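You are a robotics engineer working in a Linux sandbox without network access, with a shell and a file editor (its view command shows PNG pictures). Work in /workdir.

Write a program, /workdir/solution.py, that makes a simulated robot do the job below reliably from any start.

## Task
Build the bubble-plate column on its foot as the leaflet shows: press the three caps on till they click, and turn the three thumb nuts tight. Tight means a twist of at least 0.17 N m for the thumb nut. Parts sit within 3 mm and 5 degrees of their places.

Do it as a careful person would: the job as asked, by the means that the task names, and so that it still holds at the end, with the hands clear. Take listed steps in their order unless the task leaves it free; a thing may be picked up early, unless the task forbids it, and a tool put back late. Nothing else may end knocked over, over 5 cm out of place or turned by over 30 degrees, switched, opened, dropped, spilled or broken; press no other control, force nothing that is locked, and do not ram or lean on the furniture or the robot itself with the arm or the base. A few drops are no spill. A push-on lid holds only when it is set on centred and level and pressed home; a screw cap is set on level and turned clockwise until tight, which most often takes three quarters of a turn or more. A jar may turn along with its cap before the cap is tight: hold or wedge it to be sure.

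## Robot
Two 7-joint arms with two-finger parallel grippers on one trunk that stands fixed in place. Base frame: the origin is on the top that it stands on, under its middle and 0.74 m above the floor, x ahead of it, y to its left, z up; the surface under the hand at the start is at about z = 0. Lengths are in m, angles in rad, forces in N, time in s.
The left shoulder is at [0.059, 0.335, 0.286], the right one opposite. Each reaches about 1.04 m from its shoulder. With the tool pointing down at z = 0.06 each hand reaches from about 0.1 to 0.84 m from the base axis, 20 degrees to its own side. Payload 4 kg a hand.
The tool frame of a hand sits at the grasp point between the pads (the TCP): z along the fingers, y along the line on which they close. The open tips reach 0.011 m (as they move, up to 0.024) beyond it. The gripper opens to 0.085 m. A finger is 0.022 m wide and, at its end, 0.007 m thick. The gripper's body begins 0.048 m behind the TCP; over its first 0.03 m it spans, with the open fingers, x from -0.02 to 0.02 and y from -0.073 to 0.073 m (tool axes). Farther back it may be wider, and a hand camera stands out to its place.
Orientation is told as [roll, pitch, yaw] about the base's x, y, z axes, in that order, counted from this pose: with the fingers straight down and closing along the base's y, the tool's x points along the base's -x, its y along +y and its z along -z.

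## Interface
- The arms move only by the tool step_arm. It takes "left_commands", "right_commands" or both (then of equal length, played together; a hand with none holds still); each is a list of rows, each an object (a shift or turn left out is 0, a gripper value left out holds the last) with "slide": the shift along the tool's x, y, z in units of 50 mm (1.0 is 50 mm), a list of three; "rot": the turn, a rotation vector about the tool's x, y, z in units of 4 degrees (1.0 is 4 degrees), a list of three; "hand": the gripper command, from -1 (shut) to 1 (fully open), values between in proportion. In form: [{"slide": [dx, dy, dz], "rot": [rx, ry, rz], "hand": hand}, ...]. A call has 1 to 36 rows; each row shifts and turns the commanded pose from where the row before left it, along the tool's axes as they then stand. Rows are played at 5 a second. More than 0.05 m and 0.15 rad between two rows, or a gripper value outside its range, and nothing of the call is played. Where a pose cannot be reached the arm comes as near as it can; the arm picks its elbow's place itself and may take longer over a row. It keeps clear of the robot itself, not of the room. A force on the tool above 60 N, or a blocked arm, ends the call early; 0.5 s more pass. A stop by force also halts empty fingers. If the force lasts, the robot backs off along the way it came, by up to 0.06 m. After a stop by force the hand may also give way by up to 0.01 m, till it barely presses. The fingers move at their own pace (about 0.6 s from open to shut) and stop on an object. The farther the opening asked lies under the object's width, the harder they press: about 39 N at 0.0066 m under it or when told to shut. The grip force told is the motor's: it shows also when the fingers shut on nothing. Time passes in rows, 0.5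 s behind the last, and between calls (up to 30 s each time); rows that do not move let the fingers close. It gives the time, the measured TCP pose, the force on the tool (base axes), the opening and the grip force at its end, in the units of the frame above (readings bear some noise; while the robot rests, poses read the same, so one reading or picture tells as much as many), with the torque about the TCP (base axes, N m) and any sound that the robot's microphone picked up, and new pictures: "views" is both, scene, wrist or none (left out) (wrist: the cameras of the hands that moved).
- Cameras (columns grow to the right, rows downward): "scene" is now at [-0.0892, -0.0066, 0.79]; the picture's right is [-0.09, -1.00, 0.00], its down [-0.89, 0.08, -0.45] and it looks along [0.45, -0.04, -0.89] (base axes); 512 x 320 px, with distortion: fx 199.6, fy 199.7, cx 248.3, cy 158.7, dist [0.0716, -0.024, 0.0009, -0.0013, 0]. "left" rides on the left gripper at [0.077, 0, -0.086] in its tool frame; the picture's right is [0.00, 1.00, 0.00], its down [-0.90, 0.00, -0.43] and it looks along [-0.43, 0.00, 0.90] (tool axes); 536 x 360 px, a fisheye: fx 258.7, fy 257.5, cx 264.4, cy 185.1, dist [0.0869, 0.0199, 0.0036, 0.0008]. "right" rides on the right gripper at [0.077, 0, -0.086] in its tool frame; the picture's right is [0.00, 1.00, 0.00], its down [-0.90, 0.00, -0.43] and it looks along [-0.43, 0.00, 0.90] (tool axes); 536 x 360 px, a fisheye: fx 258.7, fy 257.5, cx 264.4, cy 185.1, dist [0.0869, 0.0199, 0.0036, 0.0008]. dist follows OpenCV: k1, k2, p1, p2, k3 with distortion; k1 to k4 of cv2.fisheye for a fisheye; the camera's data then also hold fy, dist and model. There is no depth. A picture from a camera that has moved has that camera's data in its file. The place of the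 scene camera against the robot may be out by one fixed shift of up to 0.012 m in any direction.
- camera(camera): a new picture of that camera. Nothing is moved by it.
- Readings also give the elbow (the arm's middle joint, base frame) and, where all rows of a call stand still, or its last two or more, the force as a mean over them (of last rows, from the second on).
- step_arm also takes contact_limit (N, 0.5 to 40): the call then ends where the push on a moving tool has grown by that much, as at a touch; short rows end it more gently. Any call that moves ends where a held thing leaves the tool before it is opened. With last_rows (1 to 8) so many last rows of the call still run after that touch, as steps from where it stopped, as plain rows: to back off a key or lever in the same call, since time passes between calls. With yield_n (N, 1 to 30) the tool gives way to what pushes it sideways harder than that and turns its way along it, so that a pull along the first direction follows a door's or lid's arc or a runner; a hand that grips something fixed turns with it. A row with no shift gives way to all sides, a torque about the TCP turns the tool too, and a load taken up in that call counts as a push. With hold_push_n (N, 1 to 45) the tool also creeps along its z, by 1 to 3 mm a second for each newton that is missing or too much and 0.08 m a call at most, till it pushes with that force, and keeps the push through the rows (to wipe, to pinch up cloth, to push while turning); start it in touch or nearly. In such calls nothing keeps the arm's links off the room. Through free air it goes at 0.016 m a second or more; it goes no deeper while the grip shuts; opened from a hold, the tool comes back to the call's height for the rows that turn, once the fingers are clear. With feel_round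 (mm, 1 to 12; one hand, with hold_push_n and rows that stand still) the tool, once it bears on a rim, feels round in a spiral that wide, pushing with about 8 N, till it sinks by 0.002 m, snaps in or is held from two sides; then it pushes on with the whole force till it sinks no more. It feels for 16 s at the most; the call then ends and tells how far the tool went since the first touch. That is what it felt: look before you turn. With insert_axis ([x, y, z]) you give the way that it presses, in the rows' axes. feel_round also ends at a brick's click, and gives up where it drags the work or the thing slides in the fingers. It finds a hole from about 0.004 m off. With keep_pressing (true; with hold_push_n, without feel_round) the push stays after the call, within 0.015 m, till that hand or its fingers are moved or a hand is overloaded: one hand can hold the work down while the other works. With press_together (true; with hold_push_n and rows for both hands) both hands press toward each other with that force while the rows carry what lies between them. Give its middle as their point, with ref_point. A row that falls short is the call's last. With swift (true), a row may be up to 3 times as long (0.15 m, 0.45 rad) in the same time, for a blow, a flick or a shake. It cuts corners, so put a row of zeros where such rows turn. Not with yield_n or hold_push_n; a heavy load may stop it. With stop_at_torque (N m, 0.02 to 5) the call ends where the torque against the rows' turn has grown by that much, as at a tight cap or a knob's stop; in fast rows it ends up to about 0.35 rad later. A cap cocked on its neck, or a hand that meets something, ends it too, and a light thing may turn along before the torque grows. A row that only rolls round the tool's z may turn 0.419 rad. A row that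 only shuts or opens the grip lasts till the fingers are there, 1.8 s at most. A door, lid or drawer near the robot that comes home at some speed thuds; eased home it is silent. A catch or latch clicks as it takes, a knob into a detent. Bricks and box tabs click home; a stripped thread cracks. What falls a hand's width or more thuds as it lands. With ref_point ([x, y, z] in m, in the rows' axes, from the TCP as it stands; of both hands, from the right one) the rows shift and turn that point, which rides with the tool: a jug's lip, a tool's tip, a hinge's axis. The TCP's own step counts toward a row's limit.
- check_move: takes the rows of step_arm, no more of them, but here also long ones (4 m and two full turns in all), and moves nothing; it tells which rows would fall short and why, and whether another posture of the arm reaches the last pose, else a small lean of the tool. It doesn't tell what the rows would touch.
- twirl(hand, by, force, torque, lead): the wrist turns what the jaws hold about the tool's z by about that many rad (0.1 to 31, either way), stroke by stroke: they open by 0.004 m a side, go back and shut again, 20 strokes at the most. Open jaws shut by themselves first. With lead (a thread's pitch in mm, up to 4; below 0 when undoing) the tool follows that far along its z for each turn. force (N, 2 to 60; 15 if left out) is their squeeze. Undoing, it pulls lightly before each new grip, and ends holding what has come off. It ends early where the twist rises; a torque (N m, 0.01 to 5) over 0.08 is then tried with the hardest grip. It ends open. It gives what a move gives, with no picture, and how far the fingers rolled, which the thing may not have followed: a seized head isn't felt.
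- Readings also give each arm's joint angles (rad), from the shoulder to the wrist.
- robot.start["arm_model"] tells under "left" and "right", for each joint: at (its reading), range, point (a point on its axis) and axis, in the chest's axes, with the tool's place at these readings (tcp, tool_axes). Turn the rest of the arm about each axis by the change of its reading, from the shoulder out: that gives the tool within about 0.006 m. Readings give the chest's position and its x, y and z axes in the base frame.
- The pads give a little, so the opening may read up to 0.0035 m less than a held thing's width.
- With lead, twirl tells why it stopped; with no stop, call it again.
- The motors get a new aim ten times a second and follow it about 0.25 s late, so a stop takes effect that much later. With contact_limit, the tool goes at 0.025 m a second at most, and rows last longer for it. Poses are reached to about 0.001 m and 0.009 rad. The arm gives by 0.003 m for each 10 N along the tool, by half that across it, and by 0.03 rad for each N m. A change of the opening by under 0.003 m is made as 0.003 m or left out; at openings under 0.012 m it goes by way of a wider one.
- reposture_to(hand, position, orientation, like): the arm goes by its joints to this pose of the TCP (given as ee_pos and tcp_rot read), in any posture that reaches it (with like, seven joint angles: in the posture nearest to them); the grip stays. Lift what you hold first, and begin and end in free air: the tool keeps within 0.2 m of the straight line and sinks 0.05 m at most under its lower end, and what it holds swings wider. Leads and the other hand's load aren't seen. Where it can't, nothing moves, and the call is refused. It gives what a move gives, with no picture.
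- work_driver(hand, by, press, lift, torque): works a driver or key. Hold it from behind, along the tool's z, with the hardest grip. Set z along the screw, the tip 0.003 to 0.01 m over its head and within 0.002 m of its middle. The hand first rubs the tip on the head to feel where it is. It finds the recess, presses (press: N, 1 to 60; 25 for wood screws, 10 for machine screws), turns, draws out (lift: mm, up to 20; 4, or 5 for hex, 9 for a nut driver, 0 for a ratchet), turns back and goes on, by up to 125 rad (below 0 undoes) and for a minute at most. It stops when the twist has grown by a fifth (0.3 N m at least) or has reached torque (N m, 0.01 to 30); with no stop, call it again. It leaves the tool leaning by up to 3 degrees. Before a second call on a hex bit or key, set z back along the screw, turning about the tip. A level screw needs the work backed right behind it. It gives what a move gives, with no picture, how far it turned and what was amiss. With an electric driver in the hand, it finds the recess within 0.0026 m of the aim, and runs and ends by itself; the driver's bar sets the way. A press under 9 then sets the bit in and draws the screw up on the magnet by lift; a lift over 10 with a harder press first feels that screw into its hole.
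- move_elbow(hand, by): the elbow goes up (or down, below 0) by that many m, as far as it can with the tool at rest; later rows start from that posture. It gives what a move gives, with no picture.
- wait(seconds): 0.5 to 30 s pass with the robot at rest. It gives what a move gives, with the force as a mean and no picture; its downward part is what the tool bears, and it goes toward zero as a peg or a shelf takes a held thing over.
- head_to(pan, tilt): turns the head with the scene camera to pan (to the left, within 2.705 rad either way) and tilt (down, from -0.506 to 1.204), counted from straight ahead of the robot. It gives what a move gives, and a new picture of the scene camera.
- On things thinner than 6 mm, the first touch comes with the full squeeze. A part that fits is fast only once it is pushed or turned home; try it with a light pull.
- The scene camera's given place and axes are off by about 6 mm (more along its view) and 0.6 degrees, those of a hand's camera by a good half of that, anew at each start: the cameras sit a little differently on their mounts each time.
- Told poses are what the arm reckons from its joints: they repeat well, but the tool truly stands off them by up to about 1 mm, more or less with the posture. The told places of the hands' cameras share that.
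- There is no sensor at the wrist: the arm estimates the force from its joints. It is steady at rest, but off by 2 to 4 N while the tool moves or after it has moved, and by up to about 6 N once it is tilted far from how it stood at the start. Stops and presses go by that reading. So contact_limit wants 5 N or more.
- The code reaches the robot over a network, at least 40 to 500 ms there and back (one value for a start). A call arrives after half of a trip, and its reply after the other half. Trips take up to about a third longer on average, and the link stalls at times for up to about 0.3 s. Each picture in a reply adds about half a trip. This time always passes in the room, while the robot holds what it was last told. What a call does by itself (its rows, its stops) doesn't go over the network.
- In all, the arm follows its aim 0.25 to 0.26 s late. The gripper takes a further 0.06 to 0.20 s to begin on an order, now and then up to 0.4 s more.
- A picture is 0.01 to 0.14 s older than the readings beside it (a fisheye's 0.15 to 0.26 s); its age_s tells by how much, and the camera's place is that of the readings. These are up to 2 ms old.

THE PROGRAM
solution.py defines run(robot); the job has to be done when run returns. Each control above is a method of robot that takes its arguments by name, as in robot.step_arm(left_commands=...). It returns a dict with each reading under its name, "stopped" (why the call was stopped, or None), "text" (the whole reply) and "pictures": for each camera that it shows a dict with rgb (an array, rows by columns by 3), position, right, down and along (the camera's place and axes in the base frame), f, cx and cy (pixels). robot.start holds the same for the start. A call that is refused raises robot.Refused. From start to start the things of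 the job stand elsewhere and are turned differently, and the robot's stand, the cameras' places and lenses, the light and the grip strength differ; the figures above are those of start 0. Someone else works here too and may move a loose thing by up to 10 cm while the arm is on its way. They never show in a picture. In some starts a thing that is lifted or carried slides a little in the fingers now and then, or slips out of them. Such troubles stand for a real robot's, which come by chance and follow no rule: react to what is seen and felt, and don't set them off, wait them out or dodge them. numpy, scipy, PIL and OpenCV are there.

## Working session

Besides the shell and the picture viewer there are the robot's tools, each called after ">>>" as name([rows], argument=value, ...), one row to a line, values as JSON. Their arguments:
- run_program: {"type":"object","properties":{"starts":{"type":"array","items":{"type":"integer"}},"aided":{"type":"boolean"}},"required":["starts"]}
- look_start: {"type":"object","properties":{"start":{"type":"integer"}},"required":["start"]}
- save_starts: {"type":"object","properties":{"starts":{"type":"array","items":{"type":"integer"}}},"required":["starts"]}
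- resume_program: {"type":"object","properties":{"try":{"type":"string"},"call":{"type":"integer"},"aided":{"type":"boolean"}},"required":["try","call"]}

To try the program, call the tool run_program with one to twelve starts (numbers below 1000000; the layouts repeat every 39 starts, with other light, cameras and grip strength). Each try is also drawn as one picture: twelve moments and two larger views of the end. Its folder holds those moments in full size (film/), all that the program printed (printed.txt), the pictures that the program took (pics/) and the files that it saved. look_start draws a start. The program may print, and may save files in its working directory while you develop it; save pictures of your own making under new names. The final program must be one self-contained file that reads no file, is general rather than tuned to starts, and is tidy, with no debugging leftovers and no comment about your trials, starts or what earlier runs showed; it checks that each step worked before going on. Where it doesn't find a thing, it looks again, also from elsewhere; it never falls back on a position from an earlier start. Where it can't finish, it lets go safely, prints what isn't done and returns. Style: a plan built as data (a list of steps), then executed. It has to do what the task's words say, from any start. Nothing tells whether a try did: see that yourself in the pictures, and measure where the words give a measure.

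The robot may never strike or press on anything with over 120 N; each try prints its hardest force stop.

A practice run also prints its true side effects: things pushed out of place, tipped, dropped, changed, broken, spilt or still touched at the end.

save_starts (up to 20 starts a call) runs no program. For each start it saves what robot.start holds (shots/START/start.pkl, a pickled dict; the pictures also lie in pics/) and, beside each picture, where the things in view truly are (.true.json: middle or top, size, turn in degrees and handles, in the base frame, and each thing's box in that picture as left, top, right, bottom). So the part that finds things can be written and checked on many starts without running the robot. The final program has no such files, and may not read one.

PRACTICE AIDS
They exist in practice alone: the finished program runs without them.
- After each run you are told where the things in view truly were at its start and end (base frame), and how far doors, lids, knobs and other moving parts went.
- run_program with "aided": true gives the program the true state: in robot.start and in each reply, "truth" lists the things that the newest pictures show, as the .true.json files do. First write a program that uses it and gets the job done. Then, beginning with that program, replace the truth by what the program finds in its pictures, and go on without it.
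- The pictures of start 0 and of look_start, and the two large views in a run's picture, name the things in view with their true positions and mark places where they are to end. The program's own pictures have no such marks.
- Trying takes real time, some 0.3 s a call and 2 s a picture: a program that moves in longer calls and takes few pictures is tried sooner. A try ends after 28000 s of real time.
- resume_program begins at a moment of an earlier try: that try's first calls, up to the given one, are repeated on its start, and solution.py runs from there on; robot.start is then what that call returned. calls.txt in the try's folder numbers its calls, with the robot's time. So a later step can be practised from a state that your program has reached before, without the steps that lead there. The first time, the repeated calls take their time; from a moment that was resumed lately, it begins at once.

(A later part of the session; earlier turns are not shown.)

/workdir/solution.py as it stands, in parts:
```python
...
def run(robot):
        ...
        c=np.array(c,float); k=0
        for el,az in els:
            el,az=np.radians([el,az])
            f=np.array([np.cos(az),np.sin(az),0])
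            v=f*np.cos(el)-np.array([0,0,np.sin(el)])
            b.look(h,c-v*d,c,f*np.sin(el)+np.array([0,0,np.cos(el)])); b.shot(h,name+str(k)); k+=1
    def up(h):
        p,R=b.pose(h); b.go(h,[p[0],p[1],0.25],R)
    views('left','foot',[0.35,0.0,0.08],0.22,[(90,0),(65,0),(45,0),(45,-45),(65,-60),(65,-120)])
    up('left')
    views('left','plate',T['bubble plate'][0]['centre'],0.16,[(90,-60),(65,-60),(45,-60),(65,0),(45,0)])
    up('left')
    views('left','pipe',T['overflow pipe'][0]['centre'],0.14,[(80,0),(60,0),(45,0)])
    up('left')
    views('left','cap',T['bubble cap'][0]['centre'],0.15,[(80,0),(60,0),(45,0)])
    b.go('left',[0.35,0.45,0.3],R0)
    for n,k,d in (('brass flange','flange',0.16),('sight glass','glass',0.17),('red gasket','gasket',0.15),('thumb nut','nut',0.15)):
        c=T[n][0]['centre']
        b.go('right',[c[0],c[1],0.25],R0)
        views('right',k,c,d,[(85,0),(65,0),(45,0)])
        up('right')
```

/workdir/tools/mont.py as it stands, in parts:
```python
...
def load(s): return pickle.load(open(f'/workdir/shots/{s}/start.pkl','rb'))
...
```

View /workdir/v/m24.png

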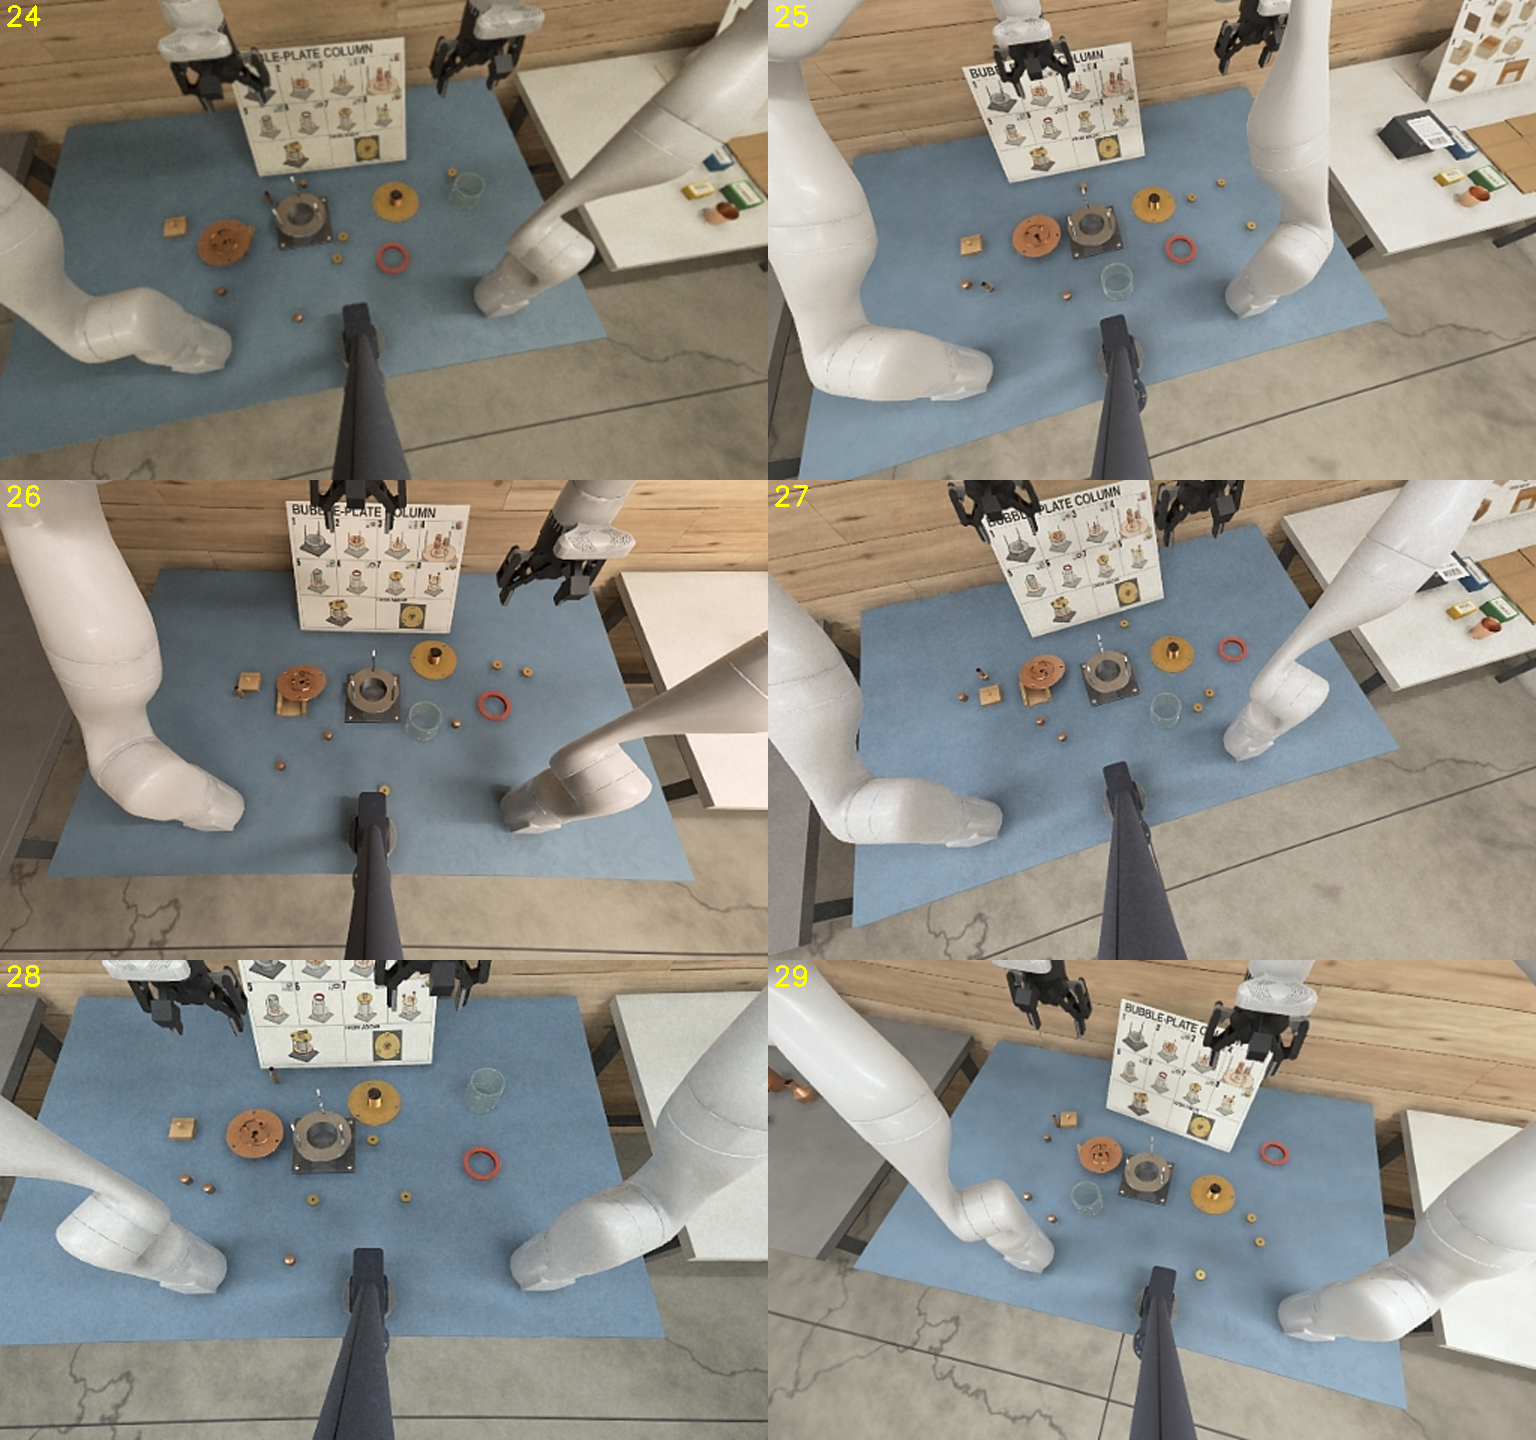

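```bash
cd /workdir; sed -i 's/\[0.35,0.0,0.08\],0.22/[0.35,0.0,0.08],0.23/' solution.py; sed -i "s/views('right',k,c,d,\[(85,0),(65,0),(45,0)\])/views('right',k,c,d,[(85,60),(65,60),(45,60)])/" solution.py
```

```text
(no output)
```

>>> run_program(starts=[25], aided=true)

```text
start 25: the program ran to its end; ended at 74 s after 71 calls; force stops 0; side effects: none; picture: runs/005_start25/film.png
truly, at the start (base frame, m): bubble plate middle [0.359, 0.15, 0.027], turned -73.0 degrees; overflow pipe middle [0.244, 0.279, 0.024], turned 130.0 degrees; sight glass middle [0.169, -0.031, 0.035], turned -169.0 degrees; red gasket middle [0.226, -0.218, 0.005], turned -104.0 degrees; brass flange middle [0.384, -0.187, 0.018], turned 74.0 degrees; bubble cap middle [0.27, 0.334, 0.011], turned -28.0 degrees; bubble cap middle [0.175, 0.098, 0.011], turned -64.0 degrees; bubble cap middle [0.49, 0.0, 0.011], turned -110.0 degrees; thumb nut middle [0.241, -0.428, 0.008], turned -14.0 degrees; thumb nut middle [0.372, -0.3, 0.008], turned -169.0 degrees; thumb nut middle [0.401, -0.402, 0.008], turned -123.0 degrees; leaflet middle [0.663, 0.0, 0.133], turned -90.0 degrees; plate rest middle [0.359, 0.15, 0.009], turned -88.0 degrees; peg block middle [0.38, 0.32, 0.015], turned -90.0 degrees
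truly, at the end (base frame, m): bubble plate middle [0.359, 0.15, 0.027], turned -73.0 degrees; overflow pipe middle [0.244, 0.279, 0.024], turned 130.0 degrees; sight glass middle [0.169, -0.031, 0.035], turned -169.0 degrees; red gasket middle [0.226, -0.218, 0.005], turned -104.0 degrees; brass flange middle [0.384, -0.187, 0.018], turned 74.0 degrees; bubble cap middle [0.27, 0.334, 0.011], turned -28.0 degrees; bubble cap middle [0.175, 0.098, 0.011], turned -64.0 degrees; bubble cap middle [0.49, 0.0, 0.011], turned -110.0 degrees; thumb nut middle [0.241, -0.428, 0.008], turned -14.0 degrees; thumb nut middle [0.372, -0.3, 0.008], turned -169.0 degrees; thumb nut middle [0.401, -0.402, 0.008], turned -123.0 degrees; peg block middle [0.38, 0.32, 0.015], turned -90.0 degrees; plate rest middle [0.359, 0.15, 0.009], turned -88.0 degrees
 left [0.2785 0.334  0.0612] err mm [ 4.1  0.1 -0.1] rot [0.11 3.8  0.01] F [1.1, -1.6, -0.3] t 32.2
go left [0.2652 0.334  0.0617] err mm [18.5 -0.4 -0.6] rot [ 0.11 18.92  0.02] F [1.1, -1.6, -0.4] t 33.0
go left [0.35 0.45 0.3 ] err mm [-1.6  0.6  0.7] rot [-0.4  -0.51 -0.23] F [-1.1, -1.0, 0.1] t 35.1
go right [ 0.384 -0.187  0.25 ] err mm [-0.9  0.1  0.4] rot [-0.11  0.    0.  ] F [-0.3, -1.4, -0.6] t 37.2
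go right [ 0.398  -0.1627  0.0699] err mm [-0.2 -0.4 -0.4] rot [-0.05  0.15  0.35] F [-0.2, 0.4, 0.2] t 39.6
go right [ 0.3883 -0.1795  0.0763] err mm [0.2 0.6 0.3] rot [ 0.28  0.04 -0.01] F [0.6, 0.2, 0.0] t 40.8
go right [ 0.3781 -0.1973  0.0758] err mm [ 0.  -0.   0.5] rot [-0.04 -0.17 -0.18] F [0.0, -0.2, -0.4] t 42.4
go right [ 0.3781 -0.1973  0.25  ] err mm [-0.1  0.   0.1] rot [-0.05  0.03 -0.06] F [-0.3, -1.1, -1.6] t 44.3
go right [ 0.169 -0.031  0.25 ] err mm [ 28.7 -23.1  -1.5] rot [ 1.11 -2.56  8.33] F [-0.2, -1.4, -0.7] t 49.6
go right [ 0.1826 -0.0075  0.0968] err mm [0.3 0.3 0.7] rot [ 0.43 -0.06 -0.07] F [0.5, -2.6, 1.3] t 52.0
go right [ 0.1712 -0.0272  0.1024] err mm [-0.1  0.   0.4] rot [-0.25  0.15 -0.01] F [1.7, 0.0, -0.5] t 53.2
go right [ 0.1595 -0.0474  0.0998] err mm [0.7 2.  0.4] rot [-1.38  0.6   0.22] F [-0.4, -0.2, -0.8] t 54.6
go right [ 0.1602 -0.0454  0.25  ] err mm [ 1.   0.4 -0.7] rot [-0.   -0.   -0.06] F [0.0, -0.9, -0.4] t 56.5
go right [ 0.226 -0.218  0.25 ] err mm [-0.4 -0.2  0.8] rot [ 0.    0.17 -0.23] F [0.9, -0.8, -0.9] t 58.9
go right [ 0.2405 -0.193   0.0469] err mm [-0.9  0.1 -0.5] rot [-0.26 -0.1  -0.05] F [0.1, -0.8, -0.1] t 61.4
go right [ 0.2324 -0.2069  0.0543] err mm [ 1.1  0.8 -0.3] rot [-1.09  1.09  0.09] F [0.9, 0.9, -1.3] t 62.7
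go right [ 0.2236 -0.2221  0.0557] err mm [10.2 16.2 -1.8] rot [-18.58  11.03   0.15] F [1.0, 0.6, -1.4] t 63.5
go right [ 0.2338 -0.2059  0.25  ] err mm [-0.8  0.3  0.1] rot [ 0.17 -0.16  0.  ] F [-0.4, -0.9, -0.2] t 65.3
go right [ 0.241 -0.428  0.25 ] err mm [ 0.4 -0.6  0.3] rot [-0.23  0.12 -0.23] F [-0.3, 0.1, -0.8] t 67.7
go right [ 0.2555 -0.403   0.0499] err mm [-1.   1.8  0.3] rot [0.08 0.14 0.33] F [0.7, -0.8, 0.3] t 70.3
go right [ 0.2474 -0.4169  0.0573] err mm [ 6.6  8.3 -3.5] rot [-10.03   6.24   0.06] F [0.8, 0.1, -0.3] t 71.6
go right [ 0.2386 -0.4321  0.0587] err mm [16.1 22.2 -4.1] rot [-2.606e+01  1.538e+01  1.000e-02] F [0.7, -0.5, -0.3] t 72.4
go right [ 0.2547 -0.4099  0.25  ] err mm [0.2 0.1 0.4] rot [-0.03 -0.17  0.15] F [1.1, -0.8, -1.8] t 74.5
```

```bash
cd /workdir; cat runs/005_start25/printed.txt | cut -c1-600 | head -60; cat > tools/show.py <<'E'
import pickle,cv2,numpy as np,sys
def get(f): return pickle.load(open(f,'rb'))
def crop(f,z=4,w=200,h=160):
    p=get(f)['pic']; im=p['rgb'][:,:,::-1]
    x,y=int(p['cx']),int(p['cy'])
    return cv2.resize(im[y-h//2:y+h//2,x-w//2:x+w//2][::-1,::-1],None,fx=z,fy=z,interpolation=cv2.INTER_CUBIC)
def grid(ims,n):
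    while len(ims)%n: ims.append(ims[0]*0)
    return np.vstack([np.hstack(ims[i:i+n]) for i in range(0,len(ims),n)])
E
python3 - <<'E'
import sys; sys.path.insert(0,'tools')
from show import *
d='runs/005_start25/'
cv2.imwrite('v/a.png',grid([crop(d+f'foot{i}.pkl',2.5,240,260) for i in range(6)],3))
cv2.imwrite('v/b.png',grid([crop(d+f'plate{i}.pkl',2.5,240,240) for i in range(5)]+[crop(d+'flange2.pkl',2.5,240,240)],3))
cv2.imwrite('v/c.png',grid([crop(d+f'{n}{i}.pkl',5,120,100) for n in ('pipe','cap','nut') for i in range(3)],3))
cv2.imwrite('v/d.png',grid([crop(d+f'{n}{i}.pkl',2.5,240,200) for n in ('flange','glass','gasket') for i in range(3)],3))
E
```

```text
{'bubble plate': [[0.359, 0.15, 0.027]], 'overflow pipe': [[0.244, 0.279, 0.024]], 'sight glass': [[0.169, -0.031, 0.035]], 'red gasket': [[0.226, -0.218, 0.005]], 'brass flange': [[0.384, -0.187, 0.018]], 'bubble cap': [[0.27, 0.334, 0.011], [0.175, 0.098, 0.011], [0.49, 0.0, 0.011]], 'thumb nut': [[0.241, -0.428, 0.008], [0.372, -0.3, 0.008], [0.401, -0.402, 0.008]], 'leaflet': [[0.663, 0.0, 0.133]], 'plate rest': [[0.359, 0.15, 0.009]], 'peg block': [[0.38, 0.32, 0.015]]}
go right [ 0.35 -0.45  0.3 ] err mm [-0.2 -0.7 -1.1] rot [ 0.17 -0.29  0.  ] F [0.9, -1.2, 0.0] t 1.4
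go left [0.3825 0.     0.1992] err mm [-0.8 -0.1  0.6] rot [ 0.21 -0.19  0.02] F [1.1, -2.3, -0.4] t 3.1
go left [0.329  0.     0.2018] err mm [ 1.1 -0.1 -0.2] rot [-0.29  0.18  0.  ] F [1.4, -0.6, 0.6] t 4.5
go left [0.2886 0.     0.1872] err mm [ 0.9  0.7 -0. ] rot [0.   0.29 0.  ] F [0.2, -1.3, 2.1] t 5.8
go left [0.3066 0.0434 0.1872] err mm [-0.9  0.   0.6] rot [-0.25 -0.63  0.01] F [0.1, -0.3, 1.2] t 7.9
go left [0.3395 0.0182 0.2018] err mm [-0.2 -0.2 -1. ] rot [0.38 0.49 0.13] F [0.2, -1.3, 1.4] t 9.5
go left [0.3605 0.0182 0.2018] err mm [-4.2 -0.8 -0.2] rot [-0.05  0.15 10.91] F [1.8, -1.9, 0.4] t 11.9
go left [0.3563 0.0174 0.25  ] err mm [ -1.3   0.7 -34.8] rot [ 0.1  -0.58 -0.  ] F [-1.3, -2.7, 0.0] t 12.7
go left [0.3752 0.1219 0.0762] err mm [-0.5  0.  -0.5] rot [0.03 0.14 0.35] F [-0.8, -2.0, 0.2] t 14.9
go left [0.3633 0.1425 0.0853] err mm [-0.  -0.3  0.1] rot [-0.04 -0.15 -0.22] F [-0.3, -1.3, 0.2] t 16.3
go left [0.3531 0.1603 0.0848] err mm [-0.2 -0.3 -0.3] rot [-0.23  0.18 -0.31] F [-0.3, -1.3, 2.7] t 17.6
go left [0.3676 0.15   0.0853] err mm [0.6 0.5 0.2] rot [-0.    0.06  0.4 ] F [0.7, -1.7, 1.4] t 20.0
go left [0.3471 0.15   0.0848] err mm [-0.9  0.3 -0.4] rot [ 0.27 -0.11 -0.08] F [-0.3, 0.1, 2.0] t 21.4
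go left [0.3462 0.1503 0.25  ] err mm [ 0.6 -0.1  0.6] rot [-0.16  0.17  0.06] F [-1.1, 1.2, 2.3] t 23.0
go left [0.2709 0.279  0.0584] err mm [-0.3  1.1 -0.9] rot [ 0.22 -0.04 -0.23] F [0.4, -1.2, -1.5] t 25.1
go left [0.2575 0.279  0.0655] err mm [ 5.1 -0.1 -2.1] rot [-0.13  6.21  0.23] F [-0.8, -0.8, 0.1] t 26.4
go left [0.2463 0.279  0.0676] err mm [17.6 -0.4 -3.4] rot [-0.15 21.26  0.15] F [0.2, -0.6, 0.1] t 27.4
go left [0.2639 0.2786 0.25  ] err mm [-2.1  0.  -0.4] rot [-0.17 -0.29  0.06] F [1.3, -0.4, -0.1] t 29.0
go left [0.2951 0.334  0.0553] err mm [ 1.   0.5 -0.3] rot [ 0.28  0.3  -0.08] F [-0.4, -2.3, 0.2] t 30.9
go left [0.2785 0.334  0.0612] err mm [ 4.1  0.1 -0.1] rot [0.11 3.8  0.01] F [1.1, -1.6, -0.3] t 32.2
go left [0.2652 0.334  0.0617] err mm [18.5 -0.4 -0.6] rot [ 0.11 18.92  0.02] F [1.1, -1.6, -0.4] t 33.0
go left [0.35 0.45 0.3 ] err mm [-1.6  0.6  0.7] rot [-0.4  -0.51 -0.23] F [-1.1, -1.0, 0.1] t 35.1
go right [ 0.384 -0.187  0.25 ] err mm [-0.9  0.1  0.4] rot [-0.11  0.    0.  ] F [-0.3, -1.4, -0.6] t 37.2
go right [ 0.398  -0.1627  0.0699] err mm [-0.2 -0.4 -0.4] rot [-0.05  0.15  0.35] F [-0.2, 0.4, 0.2] t 39.6
go right [ 0.3883 -0.1795  0.0763] err mm [0.2 0.6 0.3] rot [ 0.28  0.04 -0.01] F [0.6, 0.2, 0.0] t 40.8
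go right [ 0.3781 -0.1973  0.0758] err mm [ 0.  -0.   0.5] rot [-0.04 -0.17 -0.18] F [0.0, -0.2, -0.4] t 42.4
go right [ 0.3781 -0.1973  0.25  ] err mm [-0.1  0.   0.1] rot [-0.05  0.03 -0.06] F [-0.3, -1.1, -1.6] t 44.3
go right [ 0.169 -0.031  0.25 ] err mm [ 28.7 -23.1  -1.5] rot [ 1.11 -2.56  8.33] F [-0.2, -1.4, -0.7] t 49.6
go right [ 0.1826 -0.0075  0.0968] err mm [0.3 0.3 0.7] rot [ 0.43 -0.06 -0.07] F [0.5, -2.6, 1.3] t 52.0
go right [ 0.1712 -0.0272  0.1024] err mm [-0.1  0.   0.4] rot [-0.25  0.15 -0.01] F [1.7, 0.0, -0.5] t 53.2
go right [ 0.1595 -0.0474  0.0998] err mm [0.7 2.  0.4] rot [-1.38  0.6   0.22] F [-0.4, -0.2, -0.8] t 54.6
go right [ 0.1602 -0.0454  0.25  ] err mm [ 1.   0.4 -0.7] rot [-0.   -0.   -0.06] F [0.0, -0.9, -0.4] t 56.5
go right [ 0.226 -0.218  0.25 ] err mm [-0.4 -0.2  0.8] rot [ 0.    0.17 -0.23] F [0.9, -0.8, -0.9] t 58.9
go right [ 0.2405 -0.193   0.0469] err mm [-0.9  0.1 -0.5] rot [-0.26 -0.1  -0.05] F [0.1, -0.8, -0.1] t 61.4
go right [ 0.2324 -0.2069  0.0543] err mm [ 1.1  0.8 -0.3] rot [-1.09  1.09  0.09] F [0.9, 0.9, -1.3] t 62.7
go right [ 0.2236 -0.2221  0.0557] err mm [10.2 16.2 -1.8] rot [-18.58  11.03   0.15] F [1.0, 0.6, -1.4] t 63.5
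go right [ 0.2338 -0.2059  0.25  ] err mm [-0.8  0.3  0.1] rot [ 0.17 -0.16  0.  ] F [-0.4, -0.9, -0.2] t 65.3
go right [ 0.241 -0.428  0.25 ] err mm [ 0.4 -0.6  0.3] rot [-0.23  0.12 -0.23] F [-0.3, 0.1, -0.8] t 67.7
go right [ 0.2555 -0.403   0.0499] err mm [-1.   1.8  0.3] rot [0.08 0.14 0.33] F [0.7, -0.8, 0.3] t 70.3
go right [ 0.2474 -0.4169  0.0573] err mm [ 6.6  8.3 -3.5] rot [-10.03   6.24   0.06] F [0.8, 0.1, -0.3] t 71.6
go right [ 0.2386 -0.4321  0.0587] err mm [16.1 22.2 -4.1] rot [-2.606e+01  1.538e+01  1.000e-02] F [0.7, -0.5, -0.3] t 72.4
go right [ 0.2547 -0.4099  0.25  ] err mm [0.2 0.1 0.4] rot [-0.03 -0.17  0.15] F [1.1, -0.8, -1.8] t 74.5
```

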